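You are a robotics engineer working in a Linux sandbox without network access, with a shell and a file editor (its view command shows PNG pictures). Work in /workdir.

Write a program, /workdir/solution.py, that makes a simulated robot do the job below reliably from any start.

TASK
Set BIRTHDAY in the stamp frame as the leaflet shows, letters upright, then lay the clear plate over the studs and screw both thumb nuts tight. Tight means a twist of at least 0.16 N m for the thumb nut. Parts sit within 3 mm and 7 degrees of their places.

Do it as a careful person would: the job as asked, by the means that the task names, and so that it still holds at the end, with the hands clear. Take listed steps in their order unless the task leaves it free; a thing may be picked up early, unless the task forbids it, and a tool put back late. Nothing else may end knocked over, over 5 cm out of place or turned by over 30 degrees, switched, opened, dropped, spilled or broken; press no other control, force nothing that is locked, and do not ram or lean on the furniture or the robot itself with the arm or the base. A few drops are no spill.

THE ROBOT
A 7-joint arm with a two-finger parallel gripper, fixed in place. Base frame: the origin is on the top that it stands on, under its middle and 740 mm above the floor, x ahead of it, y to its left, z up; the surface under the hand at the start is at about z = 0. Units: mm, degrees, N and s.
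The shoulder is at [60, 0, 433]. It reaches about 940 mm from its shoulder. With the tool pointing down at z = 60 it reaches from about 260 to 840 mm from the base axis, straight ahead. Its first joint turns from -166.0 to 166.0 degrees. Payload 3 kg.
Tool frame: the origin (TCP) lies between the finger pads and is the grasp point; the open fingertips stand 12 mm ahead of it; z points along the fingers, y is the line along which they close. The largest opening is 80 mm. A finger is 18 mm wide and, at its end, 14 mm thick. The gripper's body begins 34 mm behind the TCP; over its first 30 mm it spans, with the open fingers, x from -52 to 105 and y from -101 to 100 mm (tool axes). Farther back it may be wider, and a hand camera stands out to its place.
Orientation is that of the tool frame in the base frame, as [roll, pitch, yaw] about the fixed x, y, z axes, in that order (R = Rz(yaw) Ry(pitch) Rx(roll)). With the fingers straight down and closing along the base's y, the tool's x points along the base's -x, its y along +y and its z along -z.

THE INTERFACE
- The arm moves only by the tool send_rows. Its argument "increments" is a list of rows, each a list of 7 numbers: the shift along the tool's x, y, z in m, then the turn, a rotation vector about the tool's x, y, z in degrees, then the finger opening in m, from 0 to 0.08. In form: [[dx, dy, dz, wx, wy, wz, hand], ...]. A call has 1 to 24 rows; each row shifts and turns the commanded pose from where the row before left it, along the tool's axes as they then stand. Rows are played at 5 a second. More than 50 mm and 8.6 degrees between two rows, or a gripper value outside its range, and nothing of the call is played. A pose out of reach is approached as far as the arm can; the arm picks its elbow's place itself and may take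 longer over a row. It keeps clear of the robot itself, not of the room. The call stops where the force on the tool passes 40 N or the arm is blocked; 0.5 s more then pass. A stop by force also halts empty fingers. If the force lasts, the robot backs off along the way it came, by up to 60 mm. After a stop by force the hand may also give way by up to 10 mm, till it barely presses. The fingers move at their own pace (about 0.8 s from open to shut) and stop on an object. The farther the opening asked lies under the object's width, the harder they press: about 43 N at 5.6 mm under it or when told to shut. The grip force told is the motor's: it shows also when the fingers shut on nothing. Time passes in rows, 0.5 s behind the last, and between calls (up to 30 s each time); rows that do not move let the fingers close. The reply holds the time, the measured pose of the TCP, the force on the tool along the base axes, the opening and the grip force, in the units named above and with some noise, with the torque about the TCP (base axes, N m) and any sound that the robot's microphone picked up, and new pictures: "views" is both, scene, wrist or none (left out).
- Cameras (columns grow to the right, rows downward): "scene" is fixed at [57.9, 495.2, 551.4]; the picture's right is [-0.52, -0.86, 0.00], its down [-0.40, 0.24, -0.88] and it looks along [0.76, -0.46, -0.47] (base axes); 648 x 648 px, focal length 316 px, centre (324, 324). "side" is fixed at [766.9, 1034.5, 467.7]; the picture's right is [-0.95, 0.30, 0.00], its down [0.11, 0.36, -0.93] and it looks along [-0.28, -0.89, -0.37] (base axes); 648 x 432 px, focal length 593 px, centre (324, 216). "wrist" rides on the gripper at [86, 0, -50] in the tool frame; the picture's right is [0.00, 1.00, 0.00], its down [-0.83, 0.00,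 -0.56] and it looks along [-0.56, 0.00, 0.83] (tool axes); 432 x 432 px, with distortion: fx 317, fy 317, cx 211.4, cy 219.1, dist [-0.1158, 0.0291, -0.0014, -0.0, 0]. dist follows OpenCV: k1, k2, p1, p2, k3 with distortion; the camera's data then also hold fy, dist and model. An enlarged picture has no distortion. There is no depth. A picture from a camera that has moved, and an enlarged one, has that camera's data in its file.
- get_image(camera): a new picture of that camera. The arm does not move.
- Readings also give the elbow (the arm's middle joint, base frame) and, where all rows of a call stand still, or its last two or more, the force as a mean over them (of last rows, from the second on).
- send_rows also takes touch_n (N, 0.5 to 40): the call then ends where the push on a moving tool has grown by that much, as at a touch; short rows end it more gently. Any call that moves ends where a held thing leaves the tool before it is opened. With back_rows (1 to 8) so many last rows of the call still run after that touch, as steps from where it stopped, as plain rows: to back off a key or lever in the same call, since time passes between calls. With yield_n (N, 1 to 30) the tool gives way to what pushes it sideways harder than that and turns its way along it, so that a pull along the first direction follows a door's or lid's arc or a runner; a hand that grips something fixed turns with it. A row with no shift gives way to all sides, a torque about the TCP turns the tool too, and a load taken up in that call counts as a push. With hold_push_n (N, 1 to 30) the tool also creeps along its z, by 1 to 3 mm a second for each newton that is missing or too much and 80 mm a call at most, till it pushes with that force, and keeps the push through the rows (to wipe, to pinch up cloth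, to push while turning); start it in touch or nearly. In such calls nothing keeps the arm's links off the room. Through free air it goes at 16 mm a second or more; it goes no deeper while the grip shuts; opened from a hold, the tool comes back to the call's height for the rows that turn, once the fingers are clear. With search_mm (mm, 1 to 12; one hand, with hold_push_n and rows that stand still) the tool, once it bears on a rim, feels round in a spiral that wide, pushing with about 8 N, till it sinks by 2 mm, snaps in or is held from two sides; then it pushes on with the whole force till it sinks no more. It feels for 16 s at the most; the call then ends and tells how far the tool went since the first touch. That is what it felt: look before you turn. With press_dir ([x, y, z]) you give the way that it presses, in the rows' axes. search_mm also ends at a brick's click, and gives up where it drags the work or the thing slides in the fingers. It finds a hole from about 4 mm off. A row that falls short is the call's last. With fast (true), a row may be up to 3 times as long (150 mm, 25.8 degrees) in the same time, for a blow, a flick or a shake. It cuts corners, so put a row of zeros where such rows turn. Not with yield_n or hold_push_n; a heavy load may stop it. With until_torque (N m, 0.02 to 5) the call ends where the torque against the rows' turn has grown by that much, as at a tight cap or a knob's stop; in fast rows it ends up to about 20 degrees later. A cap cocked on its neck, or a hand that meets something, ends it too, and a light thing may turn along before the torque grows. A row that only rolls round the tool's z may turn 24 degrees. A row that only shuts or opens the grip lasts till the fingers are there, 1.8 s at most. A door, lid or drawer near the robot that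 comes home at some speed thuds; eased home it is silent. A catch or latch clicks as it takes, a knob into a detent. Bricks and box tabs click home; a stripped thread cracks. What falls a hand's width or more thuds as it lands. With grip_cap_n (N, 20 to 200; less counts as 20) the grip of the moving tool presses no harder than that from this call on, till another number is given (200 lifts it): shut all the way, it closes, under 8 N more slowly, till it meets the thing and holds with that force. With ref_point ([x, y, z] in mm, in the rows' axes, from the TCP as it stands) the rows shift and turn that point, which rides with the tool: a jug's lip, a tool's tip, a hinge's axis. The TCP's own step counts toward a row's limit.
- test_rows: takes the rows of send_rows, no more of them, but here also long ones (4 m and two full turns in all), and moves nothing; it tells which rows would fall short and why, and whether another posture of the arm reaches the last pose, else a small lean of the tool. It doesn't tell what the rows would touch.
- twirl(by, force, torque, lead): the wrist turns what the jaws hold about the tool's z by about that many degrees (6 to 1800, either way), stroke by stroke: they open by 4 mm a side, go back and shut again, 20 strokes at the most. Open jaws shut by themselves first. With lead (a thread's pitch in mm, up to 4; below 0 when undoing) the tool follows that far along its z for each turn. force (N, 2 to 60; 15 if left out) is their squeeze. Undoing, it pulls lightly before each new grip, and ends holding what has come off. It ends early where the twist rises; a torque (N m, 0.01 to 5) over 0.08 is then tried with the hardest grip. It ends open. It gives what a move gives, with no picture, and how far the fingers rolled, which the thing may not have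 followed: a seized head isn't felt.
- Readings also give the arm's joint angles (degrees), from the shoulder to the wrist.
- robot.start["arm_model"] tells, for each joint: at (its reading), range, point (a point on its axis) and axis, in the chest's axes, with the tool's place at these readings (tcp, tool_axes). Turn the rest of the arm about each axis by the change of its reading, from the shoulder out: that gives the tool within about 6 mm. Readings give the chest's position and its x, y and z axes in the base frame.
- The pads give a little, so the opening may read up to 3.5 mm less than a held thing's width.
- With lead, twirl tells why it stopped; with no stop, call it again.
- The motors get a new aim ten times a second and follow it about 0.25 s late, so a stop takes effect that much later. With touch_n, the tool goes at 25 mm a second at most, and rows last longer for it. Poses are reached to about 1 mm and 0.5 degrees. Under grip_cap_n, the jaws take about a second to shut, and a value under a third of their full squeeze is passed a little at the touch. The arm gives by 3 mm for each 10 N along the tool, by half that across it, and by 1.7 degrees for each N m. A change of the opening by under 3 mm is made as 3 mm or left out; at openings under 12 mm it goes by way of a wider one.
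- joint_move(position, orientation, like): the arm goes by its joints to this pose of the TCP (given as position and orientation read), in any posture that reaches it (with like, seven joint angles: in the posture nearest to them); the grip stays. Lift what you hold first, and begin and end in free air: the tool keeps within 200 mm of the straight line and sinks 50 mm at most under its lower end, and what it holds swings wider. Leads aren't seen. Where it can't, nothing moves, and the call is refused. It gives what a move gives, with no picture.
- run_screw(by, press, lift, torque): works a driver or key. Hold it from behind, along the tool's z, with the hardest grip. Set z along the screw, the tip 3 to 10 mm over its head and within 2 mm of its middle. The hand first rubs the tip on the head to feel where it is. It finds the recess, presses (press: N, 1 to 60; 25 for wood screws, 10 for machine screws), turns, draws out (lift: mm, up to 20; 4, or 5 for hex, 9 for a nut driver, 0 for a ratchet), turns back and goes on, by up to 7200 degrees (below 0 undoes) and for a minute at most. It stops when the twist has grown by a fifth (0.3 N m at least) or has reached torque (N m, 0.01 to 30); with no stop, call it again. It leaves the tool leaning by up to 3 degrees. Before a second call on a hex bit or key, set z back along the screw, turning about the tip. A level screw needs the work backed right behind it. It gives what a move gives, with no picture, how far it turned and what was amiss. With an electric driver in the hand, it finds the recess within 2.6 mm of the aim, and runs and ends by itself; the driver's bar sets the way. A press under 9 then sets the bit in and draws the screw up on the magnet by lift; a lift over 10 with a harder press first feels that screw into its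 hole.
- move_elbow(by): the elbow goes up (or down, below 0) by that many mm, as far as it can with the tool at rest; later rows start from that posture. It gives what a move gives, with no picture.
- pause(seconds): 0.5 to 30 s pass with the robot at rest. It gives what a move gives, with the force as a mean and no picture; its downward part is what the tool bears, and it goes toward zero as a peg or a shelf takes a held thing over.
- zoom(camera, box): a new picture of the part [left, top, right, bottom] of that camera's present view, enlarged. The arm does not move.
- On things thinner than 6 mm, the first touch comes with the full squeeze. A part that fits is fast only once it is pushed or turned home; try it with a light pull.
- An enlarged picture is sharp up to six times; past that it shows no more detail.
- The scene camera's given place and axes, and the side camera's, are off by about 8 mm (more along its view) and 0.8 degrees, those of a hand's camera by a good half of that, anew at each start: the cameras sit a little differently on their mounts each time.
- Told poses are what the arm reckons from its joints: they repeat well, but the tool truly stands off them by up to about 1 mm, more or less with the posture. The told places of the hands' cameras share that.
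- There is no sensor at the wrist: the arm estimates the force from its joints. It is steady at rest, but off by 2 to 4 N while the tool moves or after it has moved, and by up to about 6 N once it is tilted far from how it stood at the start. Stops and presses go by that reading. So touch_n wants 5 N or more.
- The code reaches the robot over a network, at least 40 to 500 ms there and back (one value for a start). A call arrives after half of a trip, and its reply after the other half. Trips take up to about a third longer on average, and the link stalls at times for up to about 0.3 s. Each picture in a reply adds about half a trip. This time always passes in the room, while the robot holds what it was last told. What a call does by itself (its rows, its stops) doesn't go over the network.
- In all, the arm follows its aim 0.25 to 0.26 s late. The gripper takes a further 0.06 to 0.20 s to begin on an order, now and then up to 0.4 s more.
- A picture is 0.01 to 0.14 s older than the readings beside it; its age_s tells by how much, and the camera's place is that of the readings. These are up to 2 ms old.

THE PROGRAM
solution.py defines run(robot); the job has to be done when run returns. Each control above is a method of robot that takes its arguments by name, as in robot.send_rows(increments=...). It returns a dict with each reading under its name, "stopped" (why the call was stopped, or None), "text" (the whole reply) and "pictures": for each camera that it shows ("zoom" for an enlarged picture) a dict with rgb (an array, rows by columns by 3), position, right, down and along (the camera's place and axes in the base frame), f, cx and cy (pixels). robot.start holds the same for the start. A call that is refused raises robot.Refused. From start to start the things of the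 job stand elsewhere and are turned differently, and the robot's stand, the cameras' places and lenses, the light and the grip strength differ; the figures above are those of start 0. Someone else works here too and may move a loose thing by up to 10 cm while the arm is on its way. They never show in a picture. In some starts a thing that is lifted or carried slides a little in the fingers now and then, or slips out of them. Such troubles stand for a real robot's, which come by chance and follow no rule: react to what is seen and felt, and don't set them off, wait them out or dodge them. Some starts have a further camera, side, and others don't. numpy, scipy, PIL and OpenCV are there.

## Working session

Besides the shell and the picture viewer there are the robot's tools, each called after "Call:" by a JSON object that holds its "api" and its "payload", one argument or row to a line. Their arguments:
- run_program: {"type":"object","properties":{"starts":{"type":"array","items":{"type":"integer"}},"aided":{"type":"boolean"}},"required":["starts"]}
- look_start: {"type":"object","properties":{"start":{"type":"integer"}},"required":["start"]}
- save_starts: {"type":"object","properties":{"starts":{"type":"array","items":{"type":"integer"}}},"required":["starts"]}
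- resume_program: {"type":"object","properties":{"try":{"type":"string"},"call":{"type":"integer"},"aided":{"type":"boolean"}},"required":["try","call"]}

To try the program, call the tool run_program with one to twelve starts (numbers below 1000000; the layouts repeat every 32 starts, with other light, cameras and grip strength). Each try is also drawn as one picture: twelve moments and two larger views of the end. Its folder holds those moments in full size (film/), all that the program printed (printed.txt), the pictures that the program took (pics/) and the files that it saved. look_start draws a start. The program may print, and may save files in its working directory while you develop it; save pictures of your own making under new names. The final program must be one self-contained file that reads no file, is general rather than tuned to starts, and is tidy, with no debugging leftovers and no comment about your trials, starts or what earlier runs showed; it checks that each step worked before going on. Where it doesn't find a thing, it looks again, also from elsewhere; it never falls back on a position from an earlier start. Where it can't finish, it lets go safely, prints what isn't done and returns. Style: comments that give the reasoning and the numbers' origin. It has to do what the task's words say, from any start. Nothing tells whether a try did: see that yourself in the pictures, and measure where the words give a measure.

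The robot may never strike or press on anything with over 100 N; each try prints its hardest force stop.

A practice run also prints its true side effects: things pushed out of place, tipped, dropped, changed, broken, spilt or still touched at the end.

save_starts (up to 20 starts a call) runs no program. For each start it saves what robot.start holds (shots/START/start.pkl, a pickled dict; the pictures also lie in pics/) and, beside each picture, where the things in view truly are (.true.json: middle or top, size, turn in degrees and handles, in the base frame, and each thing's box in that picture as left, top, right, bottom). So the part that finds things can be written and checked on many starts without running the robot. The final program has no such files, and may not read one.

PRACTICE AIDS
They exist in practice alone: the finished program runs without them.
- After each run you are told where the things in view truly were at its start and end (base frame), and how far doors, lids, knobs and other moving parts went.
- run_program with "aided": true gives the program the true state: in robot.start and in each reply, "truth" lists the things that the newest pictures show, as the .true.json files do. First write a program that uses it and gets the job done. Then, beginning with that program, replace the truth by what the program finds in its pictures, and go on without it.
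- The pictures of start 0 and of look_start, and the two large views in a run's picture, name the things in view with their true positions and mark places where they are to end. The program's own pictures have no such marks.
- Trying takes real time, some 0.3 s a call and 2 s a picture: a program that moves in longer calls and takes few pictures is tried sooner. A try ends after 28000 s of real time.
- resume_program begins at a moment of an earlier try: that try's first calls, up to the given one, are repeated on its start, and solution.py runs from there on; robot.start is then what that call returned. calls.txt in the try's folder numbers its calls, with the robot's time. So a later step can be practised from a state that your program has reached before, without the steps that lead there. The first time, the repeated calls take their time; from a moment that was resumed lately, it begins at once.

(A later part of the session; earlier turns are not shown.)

```bash
cd /workdir; cat src/g_start.py src/h_bench.py
```

```text
# ---------------------------------------------------------------- getting to know the place
HIGH = 380.0    # the fingers then pass over all that stands on the table; the leaflet is 265 high


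def frame_sightings(arm):
    """Likely places of the frame, each with the camera and picture that show it."""
    found = [(score, name, view, T) for name, picture in arm.robot.start['pictures'].items()
             for view in [View(picture)] for score, T in frame_candidates(view)]
    for _, name, view, T in sorted(found, key=lambda f: -f[0])[:5]:
        yield name, view, T
    # The hand starts near the job. It looks all round from there, then from nearer the base.
    start = within(arm.T[:3, 3], 380, 520)
    for spot in (start, within(start, 380, 380)):
        spot[2] = HIGH
        arm.straight(at_height(arm.aim, HIGH), 40)
        for roll in (0, 55, 105, -55, -110, -160):
            arm.swing(pose(spot, hand(azimuth(spot) - roll)))
            view = arm.picture()
            for _, T in frame_candidates(view)[:2]:
                yield 'wrist', view, T
            # The arm may have been in the fixed camera's way.
            if roll in (105, -160):
                view = View(arm.robot.get_image(camera='scene')['pictures']['scene'])
                for _, T in frame_candidates(view)[:2]:
                    yield 'scene', view, T


def find_frame(arm):
    """The frame's rough pose, seen from close by."""
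    for name, view, guess in frame_sightings(arm):
        box = view.box_round(apply(guess, [(-110, 0, 0), (110, 0, 0)]), 35)
        if box is None or name == 'wrist' and norm(view.told[:3, 3] - (arm.T @ arm.camera)[:3, 3]) > 5:
            continue
        T = match_sockets(View(arm.robot.zoom(camera=name, box=box)['pictures']['zoom']), guess, 40, 6)
        dbg('sighting', name, guess[:3, 3], T if T is None else T[:3, 3])
        if T is None:
            continue
        arm.straight(at_height(arm.aim, HIGH), 40)
        over = vantage(T[:3, 3], 0, 300, 22)
        arm.swing(reachable(at_height(over, HIGH)), 0)
        arm.swing(over)
        view = arm.zoom(apply(T, [(-110, 0, 0), (110, 0, 0)]), 50)
        T = view and match_sockets(view, T, 60, 9)
        if T is not None:
            return at_height(T, FRAME_TOP)
    raise Trouble('the stamp frame is not to be seen')


def calibrate(arm, frame):
    """Measures the hand camera's mounting on the frame's sockets, and returns the frame's pose.

    The told mounting is off by some 5 mm and half a degree; a peg has 0.5 mm of play."""
    views = []
    for roll, distance, slant in ((0, 240, 35), (85, 200, 25), (0, 140, 30), (-90, 150, 30),
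                                  (-170, 200, 20), (-90, 260, 35)):
        arm.swing(vantage(frame[:3, 3], roll, distance, slant), 2)
        view = arm.zoom(apply(frame, [(-70, 0, 0), (70, 0, 0)]), 22)
        match = view and match_sockets(view, frame, 14, 3)
        if match is not None:
            views.append((view, match))
    if len(views) < 4:
        raise Trouble('the sockets showed in only %d of 6 views' % len(views))
    frame, arm.mount, miss = fit_mount(views, frame)
    dbg('FRAME', frame[:3, 3], yaw_of(frame), 'mount', arm.mount[:3, 3], turn_between(np.eye(4), arm.mount), 'miss', miss, len(views))
    for view, _ in views:
        view.T = view.told @ arm.mount
    return numbers_in_front([view for view, _ in views], frame)


# ---------------------------------------------------------------- keeping track of the parts
WORD = 'BIRTHDAY'
# Six wide views cover the work area round the frame; these are their middles in its axes.
OVERLOOK = ((80, -140), (-140, -140), (-360, -140), (-360, 100), (-140, 100), (80, 100))


class Bench:
    """What is known of the table and the things on it."""

    def __init__(self, arm, frame):
        self.arm, self.room = arm, Room()
        self.home = frame       # the frame's pose at the start, the numbers at -y
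        self.frame = Frame('frame')
        self.started = {}       # the studs that hold their nuts, and where they were felt
        self.pegs = [Peg(letter) for letter in WORD]
        self.nuts = [Nut('first nut', 'nut'), Nut('second nut', 'nut')]
        self.plate = Plate('plate')
        self.parts = self.pegs + self.nuts + [self.plate]
        self.leads = []         # (paint, point) of patches that may be parts
        self.load = None        # the part in the fingers

    @property
    def filled(self):
        """The sockets that hold their pegs."""
        return [k for k, peg in enumerate(self.pegs) if peg in self.frame.riders]

    def put(self, part, T):
        """Notes where a part is; None where that isn't known."""
        part.T = T
        if T is not None:
            part.last, part.upset = apply(T, part.middle), T[2, 2] < 0.999
        self.room.put(part.name, [] if T is None or part in self.frame.riders else part.boxes(T))
        for rider, own in part.riders.items():
            self.put(rider, None if T is None else T @ own)

    def mount(self, part, T):
        """Notes that the part sits on the frame at T, or with None that it no longer does."""
        if T is None:
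            del self.frame.riders[part]
        else:
            self.frame.riders[part] = inv(self.frame.T) @ T
        self.put(part, T)
        self.put(self.frame, self.frame.T)

    def travel(self, T, opening=None):
        """Takes the hand to the pose by a clear way, and in a posture that leaves it room to turn."""
        arm = self.arm
        load = self.load and self.load.outline(self.load.held)
        gap = arm.gap if self.load else max(arm.gap, opening or 0)
        arrived = arm.follow(self.room.route(arm.aim, T, gap, load) + [T], opening)
        if arm.twisted if arrived else arm.stop == OUT_OF_REACH:
            dbg('UNTWIST', arm.reply['joint angles'])
            height = 190 if min(self.room.away(P[:3, 3], 'leaflets') for P in (arm.T, T)) > 300 else HIGH
            if arm.straight(reachable(at_height(arm.aim, max(arm.aim[2, 3], height))), 30) or arm.T[2, 3] > height - 40:
                arm.untwist(reachable(at_height(T, max(T[2, 3], height))))
            arrived = arm.follow(self.room.route(arm.aim, T, gap, load) + [T], opening)
        if not arrived:
            raise Trouble('the arm was stopped: ' + arm.stop)

    def overlook(self, roll=0.0, shift=0.0):
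        """Wide pictures of the whole work area, from above the leaflet's height."""
        arm, views = self.arm, []
        arm.straight(reachable(at_height(arm.aim, max(arm.aim[2, 3], 330))), 40)
        for x, y in OVERLOOK:
            point = apply(self.home, (x + shift, y - abs(shift), -FRAME_TOP))
            T = reachable(looking_at(point, hand(azimuth(point) - roll, 15), 400, 28), 25)
            # The wall stands some 380 mm behind the frame.
            T = reachable(shifted(T, -self.home[:3, 1] * max(apply(inv(self.home), T[:3, 3])[1] - 200, 0)))
            if arm.swing(T):
                views.append(arm.picture())
        if len(views) < 3:
            raise Trouble('the arm was stopped on its look round')
        return views

    def survey(self):
        views = self.overlook()
        # The table in front of the frame is mostly bare, so its colour tells the camera's cast.
        patches = [view.flatten(self.home @ pose((-80, -140, -FRAME_TOP)), (200, 70), 4) for view in views]
        table = np.vstack([image[shown] for image, shown in patches]) + 1.0
        table = table[table.max(1) < 250]
        self.arm.gain[:] = TABLE_COLOUR / np.median(table / table[:, 1:2], 0)
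        self.furnish(Plan(views, self.home))
        self.note_leads(views)
        # Parts that stand upright are known by their marks, so these are settled first.
        for fallen, part in itertools.product((False, True), self.parts):
            self.follow_leads(part, 0, fallen)

    def furnish(self, plan):
        """Fills the room with what stands round the frame."""
        room, floor = self.room, at_height(self.home, 0)
        room.put('holder', [block(floor, 236, 68, 13), block(floor, 223, 57, HOLDER_RIM),
                            block(floor, 279, 24, 8), block(floor, 267, 10, 11)])
        self.put(self.frame, self.home)
        rack, board, leaflet = plan.wooden(RACK_SIZE), plan.wooden(BOARD_SIZE), plan.leaflet()
        if rack is not None:
            # The two spare pegs stand in it.
            room.put('rack', [block(rack, *RACK_SIZE)])
            room.put('spares', [block(rack @ pose((*at, 0)), 22, 28, 39) for at in ((0, 33), (-40, -33))])
        if board is not None:
            # The plate comes on two rails.
            room.put('board', [block(board, *BOARD_SIZE)] + [block(board @ pose((x, 0, 0)), 16, 60, 18) for x in (-115, 5)])
            self.plate.last = apply(board, (-55, 0, 21))
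        if leaflet is None:
            raise Trouble('the leaflet is not to be seen, so the hand cannot keep clear of it')
        # Another kit's leaflet leans beside it, and the wall is right behind their tops.
        lean = leaflet @ pose(turn=rot('x', -np.degrees(np.arctan2(LEAFLET_DEPTH, LEAFLET_HEIGHT))))
        length = np.hypot(LEAFLET_DEPTH, LEAFLET_HEIGHT)
        room.put('leaflets', [box(lean, (-LEAFLET_WIDTH / 2 - 10, -3, 0), (LEAFLET_WIDTH / 2 + 10, 200, length)),
                              box(lean, (LEAFLET_WIDTH / 2 + 40, -20, 0), (900, 200, length))])
        room.put('wall', [box(leaflet, (-2000, LEAFLET_DEPTH, 0), (2000, 900, 2000))], edges=False)
        # Whatever isn't bare table beyond the frame's right end belongs to the other kit.
        bare, seen = plan.bare()
        rows, columns = np.nonzero(cv2.morphologyEx((seen & ~bare).astype(np.uint8), cv2.MORPH_OPEN, np.ones((17, 17))))
        points = plan.points(columns, rows)
        local = apply(inv(floor), points)
        other = (local[:, 0] > 185) & (local[:, 1] > -120) & (room.distance(points, set(room.things) - {'stand'}) > 70)
        if other.any():
            room.put('other kit', [box(floor, (*local[other, :2].min(0) - 5, 0), (700, 300, 62))])
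        rows, columns = np.nonzero(cv2.erode(cv2.medianBlur(bare.astype(np.uint8), 21), np.ones((31, 31)), borderValue=0)[::8, ::8])
        self.bare = plan.points(8 * columns, 8 * rows)

    def foreign(self, point):
        """Whether a patch of paint there belongs to a leaflet, the other kit or a spare peg."""
        return self.room.away(point, 'leaflets', 'wall', 'stand', 'other kit') < 0 or self.room.away(point, 'spares') < 2

    def note_leads(self, views):
        """Gathers the patches of paint in wide pictures; those that more of them show come first."""
        groups = []
        for view, paint in itertools.product(views, PAINT):
            for point, _ in paint_spots(view, paint):
                if self.foreign(point) or radius(point) > 950:
                    continue
                same = [points for kind, points in groups if kind == paint and norm(points[0] - point) < 25]
                same[0].append(point) if same else groups.append((paint, [point]))
        self.leads = [(paint, np.median(points, 0)) for paint, points in sorted(groups, key=lambda g: -len(g[1]))]
        dbg('leads', [(k, len(p), apply(inv(self.home), p[0])[:2].astype(int).tolist()) for k, p in groups])

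    def taken(self, point, slack, paint=None):
        """Whether a known peg or nut is at that point; with `paint`, one that may show in it."""
        return any(part.T is not None and norm((part.last - point)[:2]) < slack
                   for part in self.pegs + self.nuts if paint in (None, part.paint, ALIKE.get(part.paint)))

    def viewpoint(self, point, distance, attempt):
        """A clear pose over the point; each attempt looks from another side."""
        rolls = np.roll((0, -90, 90, -170), -attempt)
        for roll in rolls:
            T = vantage(point, roll, distance, 27, 135)
            if self.room.clearance(T, self.arm.gap) > 20:
                return T
        return vantage(point, 0, 400, 27)

    def confirm(self, part):
        """The pose of a known part as it is seen from here, or None where it has gone."""
        if part is self.frame:
            return self.read_frame(part.T)
        view = self.arm.zoom(part.last, part.reach)
        if view and part.upset:
            return part.T if part.still_leans(view) else None
        return self.recognise(part, part.last, view)

    def recognise(self, part, point, view=None):
        """The pose of a part that stands upright near the point, or None."""
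        view = view or self.arm.zoom(point, part.reach)
        if view is None:
            return None
        floors = self.room.floors(point, 16)
        perches = [*part.perches] * bool(self.room.away(point * (1, 1, 0), 'holder') < 10)
        if part is self.plate:
            # It lies on its rails, or else on whatever is under it.
            for top in [24.0] + [floor + 6 for floor in floors + perches]:
                T = on_floor(view, level_plate(view, view.on_level(view.project(point), top), 45), top, 4.5)
                if T is not None:
                    return T
            return None
        return next((T for floor in floors + perches for T in [part.upright(view, point, floor)] if T is not None), None)

    def examine(self, part, point, attempt):
        """The pose of the part, however it lies, from pictures of that point from three sides; or None."""
        views = []
        for side in range(6):
            if len(views) == 3 or side - len(views) == 4:
                break
            self.travel(self.viewpoint(point, 170, attempt + side))
            view = self.arm.zoom(point, part.reach + 6)
            T = view and self.recognise(part, point, view)
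            if T is not None:
                return T
            mask = view and part.spot(view, point)
            if mask is not None and all(norm(view.eye - other.eye) > 50 for other in views):
                views.append(view)
                point = view.on_level(np.argwhere(mask).mean(0)[::-1], point[2])
        # Where two paints are alike, the better fit decides what lies there.
        rival = next((other for other in self.pegs + self.nuts if other.paint == ALIKE.get(part.paint)), None)
        fits = []
        for kind in filter(None, (part, rival)):
            sights = [(view, mask) for view in views for mask in [kind.spot(view, point)] if mask is not None]
            fits.append(kind.fallen(sights) if len(sights) > 1 else (None, 0))
        keep('fallen%d' % self.arm.robot.n, (part.name, [plain(view) for view in views], point, fits))
        T, score = fits[0]
        # An upright part is known by its marks alone, which tell which way round it stands.
        return T if score > 0.55 and score == max(score for _, score in fits) and T[2, 2] < 0.99 else None

    def read_frame(self, guess):
        """The frame's pose from the letters in it, which are sought round the guess; or None."""
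        seats = {k: socket(guess, k)[:3, 3] for k in self.filled}
        view = self.arm.zoom(list(seats.values()), 24)
        letters = {k: view and read_letter(view, WORD[k], seat, 10, True) for k, seat in seats.items()}
        letters = {k: T[:3, 3] for k, T in letters.items() if T is not None and abs(yaw_of(inv(guess) @ T)) < 20}
        if len(letters) < 3:
            return None
        # The letters' height is seen to a millimetre; on the table and in the holder it is known.
        seen = np.median([p[2] for p in letters.values()])
        top = next((z for z in (PEG_HEIGHT, FRAME_TOP + PEG_TOP) if abs(seen - z) < 3), seen)
        along, middle = np.polyfit(SOCKET_X[list(letters)], view.on_level(view.project(list(letters.values())), top), 1)
        dbg('   word', list(letters), 'seen %.1f' % seen, 'scale %.3f' % norm(along), middle)
        if abs(norm(along) - 1) > 0.06:
            return None
        # On the table, pegs that no plate holds down are pushed up.
        top = FRAME_SIZE[2] if top == PEG_HEIGHT and not self.frame.clamped else top - PEG_TOP
        return flat(*middle[:2], top, np.degrees(np.arctan2(along[1], along[0])))

    def scan(self, point, attempt, distance=240):
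        """Looks down on the point and notes the missing parts that stand round it. Returns each
        missing part's patches of paint."""
        self.travel(self.viewpoint(point, distance, attempt))
        view, patches = self.arm.picture(), {}
        for part in self.pegs + self.nuts:
            if part.T is not None or part is self.load:
                continue
            spots = [p for p, _ in paint_spots(view, part.paint)]
            # Glare can bleach a part's top, so the point itself is tried, too.
            spots += [p for paint, p in self.leads if paint == part.paint and norm(p - point) < 5
                      and all(norm(p - q) > 20 for q in spots)]
            patches[part] = [spot for spot in sorted(spots, key=lambda p: norm(p - point)) if norm(spot - point) < 0.6 * distance
                             and not self.foreign(spot) and view.shows(view.project(spot), 25)]
            for spot in patches[part]:
                if part.T is None and not self.taken(spot, 16, part.paint):
                    self.note(part, self.recognise(part, spot))
        return patches

    def note(self, part, T):
        """Notes a peg or nut that was found, unless it is a known one or a spare: brown shows as orange."""
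        if T is not None and not self.taken(apply(T, part.middle), 10) \
                and self.room.away(apply(T, part.bodies[0].mean(0)), 'spares') > -1:
            self.put(part, T)
            dbg('found', part.name, apply(T, part.middle), round(yaw_of(T)), round(np.degrees(np.arccos(T[2, 2]))))

    def follow_leads(self, part, attempt, fallen=True):
        """Looks where the part was last and where its paint showed."""
        if part.T is not None:
            return
        if part is self.plate:
            return self.look_for_plate(attempt)
        if part is self.frame:
            return self.look_for_frame(attempt)
        examined = []
        for point in [part.last] * (part.last is not None) + [p for paint, p in self.leads if paint == part.paint]:
            if part.T is not None or point is not part.last and self.taken(point, 20, part.paint):
                continue
            for spot in self.scan(point, attempt, 300 if point is part.last else 240)[part]:
                if fallen and part.T is None and not self.taken(spot, 16, part.paint) \
                        and all(norm(spot - p) > 20 for p in examined):
                    examined.append(spot)
                    self.note(part, self.examine(part, spot, attempt))

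    def look_for_plate(self, attempt):
        plate = self.plate
        points = [] if plate.last is None else [plate.last]
        if attempt:
            points += [apply(self.home, (x, y, -20)) for x, y in OVERLOOK]
        for point in points:
            self.travel(self.viewpoint(point, 300, attempt))
            view = self.arm.picture()
            rough = match_plate(view, np.array([*point[:2], 20]), 130, 0.4)
            if rough is None:
                continue
            T = self.recognise(plate, rough[:3, 3])
            if T is None or abs(T[2, 3] - 24) > 1 or plate.failed:
                # Off its rails it may lean on something, which only shows from several sides.
                views = []
                for side in range(3):
                    self.travel(self.viewpoint(rough[:3, 3], 290, attempt + side))
                    views += filter(None, [self.arm.zoom(apply(rough, plate.points), 30)])
                keep('plate%d' % self.arm.robot.n, ([plain(view) for view in views], rough, T))
                leaning = leaning_plate(views, rough[:3, 3])
                if leaning is not None and (T is None or tilt_of(leaning) > 2.6):
                    T = leaning
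            if T is not None:
                dbg('found plate', T[:3, 3], yaw_of(T), tilt_of(T))
                return self.put(plate, T)

    def look_for_frame(self, attempt):
        """Any one letter in it tells where to read the others."""
        frame, pegs = self.frame, [self.pegs[k] for k in self.filled]
        leads = [point for paint, point in self.leads if attempt and paint in [peg.paint for peg in pegs]]
        for point in [frame.last] + leads:
            self.scan(point, attempt, 280)
            guesses = [peg.T @ inv(frame.riders[peg]) for peg in pegs if peg.T is not None]
            self.put(frame, next((T for T in map(self.read_frame, guesses) if T is not None), None))
            if frame.T is not None:
                return

    def find(self, part):
        for attempt in range(4):
            if attempt and part.T is None and part is not self.plate:
                self.note_leads(self.overlook((0, 0, -70, 60)[attempt], (0, 0, 70, -70)[attempt]))
            self.follow_leads(part, attempt)
        if part.T is None:
            raise Trouble('the %s is not to be seen' % part.name)

    def free_spot(self, part):
        """A place on the bare table, well within reach, with room for the part and the hand."""
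        room = np.minimum(self.room.distance(self.bare + 10 * UP, ('table', part.name)), 125)
        # A long part needs room at its ends, too, in one way of laying it at least.
        ends = [[side * 0.4 * np.ptp(part.points[:, 0]) * rot('z', yaw)[:, 0] for side in (-1, 0, 1)] for yaw in range(0, 180, 30)]
        away, nearest = KDTree(self.bare).query(self.bare + np.array(ends)[:, :, None])
        room = np.where(away < 12, room[nearest], 0).min(1).max(0)
        cost = -3 * room + np.array([2 * max(abs(radius(p) - 520) - 60, 0) + 0.2 * norm(p - part.last) for p in self.bare])
        if room[cost.argmin()] < 45:
            raise Trouble('there is no free place on the table')
        return self.bare[cost.argmin()]
```

```bash
cd /workdir; cat src/i_plan.py src/j_handle.py
```

```text
# ---------------------------------------------------------------- choosing grasps
# A place is a part's pose with a cost, and the angle that it is to be turned there, clockwise.
# A stance is the hand's pose and opening for one place.
Place = collections.namedtuple('Place', 'cost T span', defaults=[0])
Stance = collections.namedtuple('Stance', 'cost place tool opening')
Move = collections.namedtuple('Move', 'cost grasp start end')


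def worst(measure, tools, *arguments):
    """The highest of the measure's answers for these poses, or None if one of them is None."""
    answers = list(itertools.takewhile(lambda answer: answer is not None, (measure(T, *arguments) for T in tools)))
    return max(answers) if len(answers) == len(tools) else None


def as_it_lies(part, T, at):
    """The places at that point of the table in which the part is tilted as it is at T."""
    return [Place(0, part.standing(rot('z', yaw) @ T[:3, :3], at)) for yaw in range(0, 360, 30)]


class Planner:
    """Finds the cheapest grasp for taking a part from one place to another. A cost of 1 stands
    for a lean of 40 degrees, or for 3 mm of clearance where 5 are wanted."""

    def __init__(self, room, part, grasps=None):
        self.room, self.part, self.but = room, part, (part.name,)
        self.grasps = grasps or part.grasps
        self.known = {}

    def strain(self, tool):
        """The cost of a pose for the arm, or None where it can't be had."""
        # Leaning by more than 53 degrees, the hand's body would be on the table.
        if tool[2, 2] > -0.6:
            return None
        spare = min(reserve(tool), reserve(shifted(tool, self.part.hover * UP)))
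        roll = lean_and_roll(tool)[1]
        margin = min(roll - ROLL_RANGE[0], ROLL_RANGE[1] - roll)
        if spare < 0 or margin < 0:
            return None
        # A grasp that failed counts twice, and once against all that close the same way.
        failures = sum(1 + (norm((T - tool)[:3, 3]) < 5 and norm(turn_between(T, tool)) < 15) for T in self.part.failed
                       if norm((T - tool)[:3, 3]) < 25 and abs(T[:3, 1] @ tool[:3, 1]) > 0.94)
        # Leaning with the wrist straight or bent back, the forearm may spin round to its stop.
        lean = tilt_of(tool) * (1 if nominal_joints(tool)[5] > 10 else 1.6)
        return lean / 40 + max(15 - spare, 0) / 20 + max(20 - margin, 0) / 40 + failures

    def crowding(self, tool, width):
        """The cost of what stands round the hand and the opening that goes with it, or None."""
        best = None
        for play, cost in ((6, 0.0), (3, 0.6)):
            opening = width + 2 * play
            # The fingertips may come close to what is under them, but want room at their sides.
            clear = self.room.clearance(shifted(tool, 3 * UP), opening, self.but)
            if clear < 0.5 or min(self.room.clearance(tool, gap, self.but) for gap in (opening, width)) < 0.7:
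                continue
            cost += max(5 - clear, 0) / 2
            if best is None or cost < best[0]:
                best = cost, opening
            if cost < 0.6:
                break
        return best

    def options(self, places):
        """For each grasp, its stances at these places by the arm's cost alone, cheapest first."""
        key = id(places)
            table = {}
            for place in places:
                turned = np.array([place.T @ flat(0, 0, 0, -a) for a in np.arange(0, place.span + 1, 22.5)])
                for k, grip in enumerate(self.grasps):
                    tools = turned @ grip.tool
                    strain = worst(self.strain, tools)
                    if strain is not None:
                        table.setdefault(k, []).append((place.cost + strain, place, tools))
            self.known[key] = places, {k: sorted(rows, key=lambda r: r[0]) for k, rows in table.items()}, {}
        return self.known[key][1:]

    def stance(self, k, places):
        table, stances = self.options(places)
        if k not in stances:
            best = None
            for cost, place, tools in table.get(k, ()):
                if best and cost >= best.cost:
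                    break
                crowding = worst(self.crowding, tools, self.grasps[k].width)
                if crowding and (best is None or cost + crowding[0] < best.cost):
                    best = Stance(cost + crowding[0], place, tools[0], crowding[1])
            stances[k] = best
        return stances[k]

    def cheapest(self, sources, targets):
        starts, ends = self.options(sources)[0], self.options(targets)[0]
        grasps, best = self.grasps, None
        for least, k in sorted((grasps[k].cost + starts[k][0][0] + ends[k][0][0], k) for k in starts if k in ends):
            if best and least >= best.cost:
                break
            start = self.stance(k, sources)
            end = start and self.stance(k, targets)
            if end and (best is None or grasps[k].cost + start.cost + end.cost < best.cost):
                best = Move(grasps[k].cost + start.cost + end.cost, grasps[k], start, end)
        return best

    def stages(self, at):
        """The ways to stand the part at that point of the table, and the ways to lay it there.
        Each is a list of places that come to the same."""
        part = self.part

        def ways(tips, yaws):
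            stages = [[Place(abs(angle - angles[0]) / 30, part.standing(
                rot('z', azimuth(at) + yaw) @ rot(axis, angle) @ rot('z', turn), at)) for angle in angles for turn in part.turns]
                for axis, *angles in tips for yaw in yaws]
            return [stage for stage in stages if self.room.distance(part.outline(stage[0].T), ('table', part.name)).min() > 12]

        return ways(part.stands, range(0, 360 // len(part.turns), 30)), ways(part.lies, range(0, 360, 90))

    def plan(self, goals, spot):
        """The next move or None, and whether it ends at a goal. If the part is upset, or no one grasp
        suits both ends, it first goes to the table at `spot()`."""
        direct = None if self.part.upset else self.cheapest(self.here, goals)
        if direct and direct.cost < 4.5:
            return direct, True
        cost, first = self.staged(goals, spot())
        # A second grasp takes time and is one more chance for a slip.
        return (direct, True) if direct and direct.cost < cost + 1 else (first, False)

    def staged(self, goals, at):
        """The cost of the way over that point of the table, and its first move or None."""
        part = self.part
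        upright, lying = self.stages(at)
        cost, first = self.by_way_of(upright, goals)
        if first and first.start.cost < 3:
            return cost, first
        # Where it is hemmed in or far off, it is safer just to get it out, though that leaves it
        # lying or takes a rough grasp.
        ways = [(0, cost, first), (0, *self.by_way_of(lying, sum(upright[::2], [])))]
        if part.paint:
            move = Planner(self.room, part, part.rough_grasps()).cheapest(self.here[:1], as_it_lies(part, part.T, at))
            ways.append((1.5, move and move.cost + 3, move))
        return min(((extra + move.start.cost, cost, move) for extra, cost, move in ways if move),
                   key=lambda way: way[0], default=(0, np.inf, None))[1:]

    def here(self):
        return [Place(0, self.part.T @ flat(0, 0, 0, turn)) for turn in self.part.turns]

    def by_way_of(self, stages, goals):
        ways = []
        for stage in stages:
            first = self.cheapest(self.here, stage)
            second = first and self.cheapest(stage, goals)
            if second:
                ways.append((first.cost + second.cost, first))
        return min(ways, key=lambda way: way[0], default=(np.inf, None))

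    def slide(self):
        """The hand's poses for sliding the plate, with the shut fingertips on it, to where there is
        room for a finger on each side; or None."""
        plate, room, but = self.part, self.room, ('table', self.part.name)
        outline, level = plate.outline(plate.T), flat(*plate.last, yaw_of(plate.T))
        fingers = apply(level, [[(x + dx, y, 0) for dx in (-11, 0, 11) for y in (-35, -26, -17, 17, 26, 35)] for x in range(-45, 46, 10)])
        # It may graze what it touches now, but not run into it.
        least = max(min(room.distance(outline, but).min(), 1) - 0.7, -2.5)
        # The shortest ways are searched in steps of 4 mm along its own sides.
        grid = 4 * level[:3, :2]
        ways, seen = collections.deque([[(0, 0)]]), {(0, 0)}
        while ways and len(ways[0]) < 70:
            way = ways.popleft()
            shifts = np.array(way) @ grid.T
            if len(way) > 3 and any(room.distance(points + shifts[-1], but).min() > 0 for points in fingers):
                for pitch, turn in itertools.product((0, -15, 15), (90, 270, 0, 180)):
                    axes = hand(yaw_of(level) + turn, pitch)
                    poses = [pose(plate.last + shift + 3 * UP - axes @ (0, 0, 12), axes) for shift in shifts]
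                    if worst(self.strain, poses[::-4]) is not None and all(room.clearance(T, 0, but) > 1 for T in poses[::2]):
                        return poses
                continue
            for step in sorted(itertools.product((-1, 0, 1), repeat=2), key=norm):
                cell = tuple(np.add(way[-1], step))
                if cell not in seen and room.distance(outline + grid @ cell, but).min() >= least:
                    ways.append(way + [cell])
                seen.add(cell)
        return None


# ---------------------------------------------------------------- picking up and putting down
def holds(arm, grip):
    """The pads give, so that the opening reads up to 3.5 mm less than the width. No part of a peg or
    a nut is thinner than 9 mm."""
    return arm.gap > (9 if grip.rough else grip.width) - 4


def pick(bench, part, move):
    """Grips the part and lifts it a little."""
    arm, start, width = bench.arm, move.start, move.grasp.width
    part.failed.append(start.tool)  # till it has worked
    bench.travel(shifted(start.tool, part.hover * UP), start.opening)
    # Someone may have moved it while the arm was on its way.
    bench.put(part, bench.confirm(part))
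    if part.T is None:
        raise Trouble('the %s is not where it was' % part.name)
    T = min((part.T @ flat(0, 0, 0, turn) for turn in part.turns), key=lambda T: norm(turn_between(T, start.place.T)))
    dbg('   seen off', T[:3, 3] - start.place.T[:3, 3], turn_between(start.place.T, T))
    if norm(T[:3, 3] - start.place.T[:3, 3]) > 5 or norm(turn_between(T, start.place.T)) > 8:
        raise Trouble('the %s has moved' % part.name)
    tool = T @ move.grasp.tool
    # From 22 mm up the fingertips still clear the part.
    if not arm.trim(shifted(tool, 22 * UP), 0.4):
        raise Trouble('the hand met something over the ' + part.name)
    depth = arm.T[2, 3] - tool[2, 3]
    short = depth - arm.feel_down(depth, 8, (depth - 2, depth))
    if short > 3:
        bench.put(part, None)
        raise Trouble('the fingers met something %.0f mm short of the %s' % (short, part.name))
    arm.grip(0, grip_cap_n=part.squeeze)
    bench.put(part, None)
    if not holds(arm, move.grasp) or arm.gap > width + 2:
        arm.grip(start.opening)
        raise Trouble('the fingers closed to %.1f mm on the %s' % (arm.gap, part.name))
    # Closing, the pads centre the part and square it; the rest stays as it was seen.
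    nominal = inv(move.grasp.tool)
    off = inv(arm.T) @ T @ move.grasp.tool
    part.held = pose(off[:3, 3] * (1, 0, 1), rot('y', turn_between(np.eye(4), off)[1])) @ nominal
    part.grip, bench.load = move.grasp, part
    dbg('   gripped', part.name, 'off', off[:3, 3], turn_between(np.eye(4), off), 'gap', arm.gap)
    if not arm.rise(15):
        raise Trouble('the %s did not come up: %s' % (part.name, arm.stop))
    part.failed.clear()


def has_slid(bench):
    """Looks how the part sits in the fingers now, and notes it."""
    arm, part = bench.arm, bench.load
    if not holds(arm, part.grip):
        raise Trouble('the %s has left the fingers' % part.name)
    if part is bench.frame or part.grip.rough:
        return False    # it finds its place by feel
    view = arm.zoom(apply(arm.T @ part.held, part.points), 9)
    held, met = part.fit_held(view, arm.T, part.held) if view else (part.held, 0.0)
    middle = apply(part.held, part.bodies[0].mean(0))
    shift, ray = apply(held, part.bodies[0].mean(0)) - middle, unit(middle - CAMERA)
    pivot = turn_between(np.eye(4), held @ inv(part.held))[1]
    # The picture is good to 0.3 mm across its ray and 1.5 mm along it, and to a degree or two.
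    slid = met > 0.6 and (abs(np.cross(ray, shift)[1]) > 1.1 or abs(shift @ ray) > 4 or abs(pivot) > part.steady)
    dbg('   held', part.name, 'across %.2f y %.2f ray %.2f pivot %.1f met %.2f' % (np.cross(ray, shift)[1], shift[1], shift @ ray, pivot, met), 'SLID' if slid else '')
    keep('held%d' % arm.robot.n, (part.name, view and plain(view), arm.T, part.held, held, arm.gap))
    if slid:
        part.held = shifted(held, -np.clip(shift @ ray, -1.2, 1.2) * ray - (0, shift[1], 0))
    # The pads centre the part, so what shows beside their middle is the camera's own error.
    if met > 0.75 and abs(shift[1]) < 1.8:
        arm.mount = shifted(arm.mount, -shift[1] * arm.camera[1, :3])
    return slid


def stance_as_held(bench, places):
    part = bench.load
    return Planner(bench.room, part, [part.grip._replace(tool=inv(part.held))]).stance(0, places)


def carry(bench, end, places, height):
    """Brings the held part over its place. If it slides on the way, the stance is chosen anew."""
    for _ in range(4):
        bench.travel(shifted(end.place.T @ inv(bench.load.held), height * UP))
        if not has_slid(bench):
            return end
        end = stance_as_held(bench, places)
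        if end is None:
            break
    raise Trouble('the %s has slid too far in the fingers' % bench.load.name)


def let_go(bench, opening):
    arm, part = bench.arm, bench.load
    part.last = apply(arm.T @ part.held, part.middle)
    arm.grip(opening)
    bench.load = None


def put_down(bench, end):
    """Sets the held part on the table."""
    arm, part = bench.arm, bench.load
    bench.travel(shifted(end.place.T @ inv(part.held), 45 * UP))
    has_slid(bench)
    tool = end.place.T @ inv(part.held)
    if not arm.straight(shifted(tool, 8 * UP), 12, 1):
        raise Trouble('the %s met something on its way down' % part.name)
    arm.feel_down(arm.T[2, 3] - tool[2, 3] + 0.7, 6, (0, 10))
    let_go(bench, end.opening)
    # A part that was or is upset, or may have turned, has to be looked at anew.
    bench.put(part, None if part.upset or part.grip.rough or tilt_of(end.place.T) > 1 else end.place.T)
    arm.rise(30)


def drag(bench, part, poses):
    """Slides the hemmed-in plate into the open, with the shut fingertips pressed on its top."""
    arm = bench.arm
    dbg('DRAG', part.name, poses[0][:3, 3], (poses[-1] - poses[0])[:3, 3], len(poses))
    bench.travel(shifted(poses[0], 25 * UP), 0)
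    bench.put(part, None)
    part.failed.clear()
    arm.feel_down(arm.T[2, 3] - part.last[2] - 8, 6, (22, 99))
    if not arm.stop:
        raise Trouble('the fingertips did not meet the ' + part.name)
    for leg in np.array_split(poses[1:], len(poses) // 20 + 1):
        if not arm.play([at_height(T, arm.aim[2, 3]) for T in leg], hold_push_n=6):
            break
        arm.aim = at_height(arm.aim, arm.T[2, 3])
    part.last += (arm.T - poses[0])[:3, 3] * (1, 1, 0)
    arm.rise(40)


def fetch(bench, part, goals):
    """Gets the part into the fingers with a grasp that suits one of the goals. Returns the stance there."""
    for _ in range(8):
        bench.find(part)
        planner = Planner(bench.room, part)
        move, final = planner.plan(goals, lambda: bench.free_spot(part))
        slide = part is bench.plate and (move is None or len(part.failed) >= 2) and planner.slide()
        if slide:
            drag(bench, part, slide)
            continue
        # The room's boxes are generous, and the fingers stop at a touch: so at last the part is
        # tried where they nearly fit.
        for by in (3, 6, 9):
            move = move or Planner(bench.room.shrunk(by), part).staged(goals, bench.free_spot(part))[1]
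        if move is None:
            bench.put(part, None)   # it may have been seen wrongly
            raise Trouble('the %s cannot be gripped where it is' % part.name)
        dbg('MOVE', part.name, 'final' if final else 'stage', 'cost %.1f' % move.cost, 'width', move.grasp.width, 'ROUGH' * move.grasp.rough,
            'tool in part', move.grasp.tool[:3, 3], 'lean %d %d' % (tilt_of(move.start.tool), tilt_of(move.end.tool)),
            'start %.1f end %.1f place %.1f' % (move.start.cost, move.end.cost, move.end.place.cost), 'cpu %d' % _time.process_time())
        pick(bench, part, move)
        if final:
            return move.end
        put_down(bench, move.end)
    raise Trouble('the %s did not stay as it was put down' % part.name)


def recover(bench):
    """Frees the hand after a mishap: what it still holds goes to a free place on the table."""
    arm, part = bench.arm, bench.load
    if part and not holds(arm, part.grip):
        part.last = np.array([*arm.T[:2, 3], 15.0])
        bench.load = part = None
    if not part:
        arm.grip(max(arm.opening, arm.gap + 6 * (arm.opening == 0)))
    arm.rise(max(100 - arm.T[2, 3], 10))
    if part:
        at = bench.free_spot(part)
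        upright, lying = Planner(bench.room, part).stages(at)
        end = stance_as_held(bench, sum(upright, [])) or stance_as_held(bench, sum(lying, [])) \
            or stance_as_held(bench, as_it_lies(part, arm.T @ part.held, at))
        if end is None:
            raise Trouble('the %s cannot be put down as it is held' % part.name)
        put_down(bench, end)


def insist(bench, step, *arguments):
    """Tries a step again after a mishap, from what is then seen."""
    for attempt in range(8):
        try:
            if attempt:
                recover(bench)
            return step(bench, *arguments)
        except Trouble as trouble:
            dbg('TROUBLE', trouble)
            last = trouble
    raise last
```

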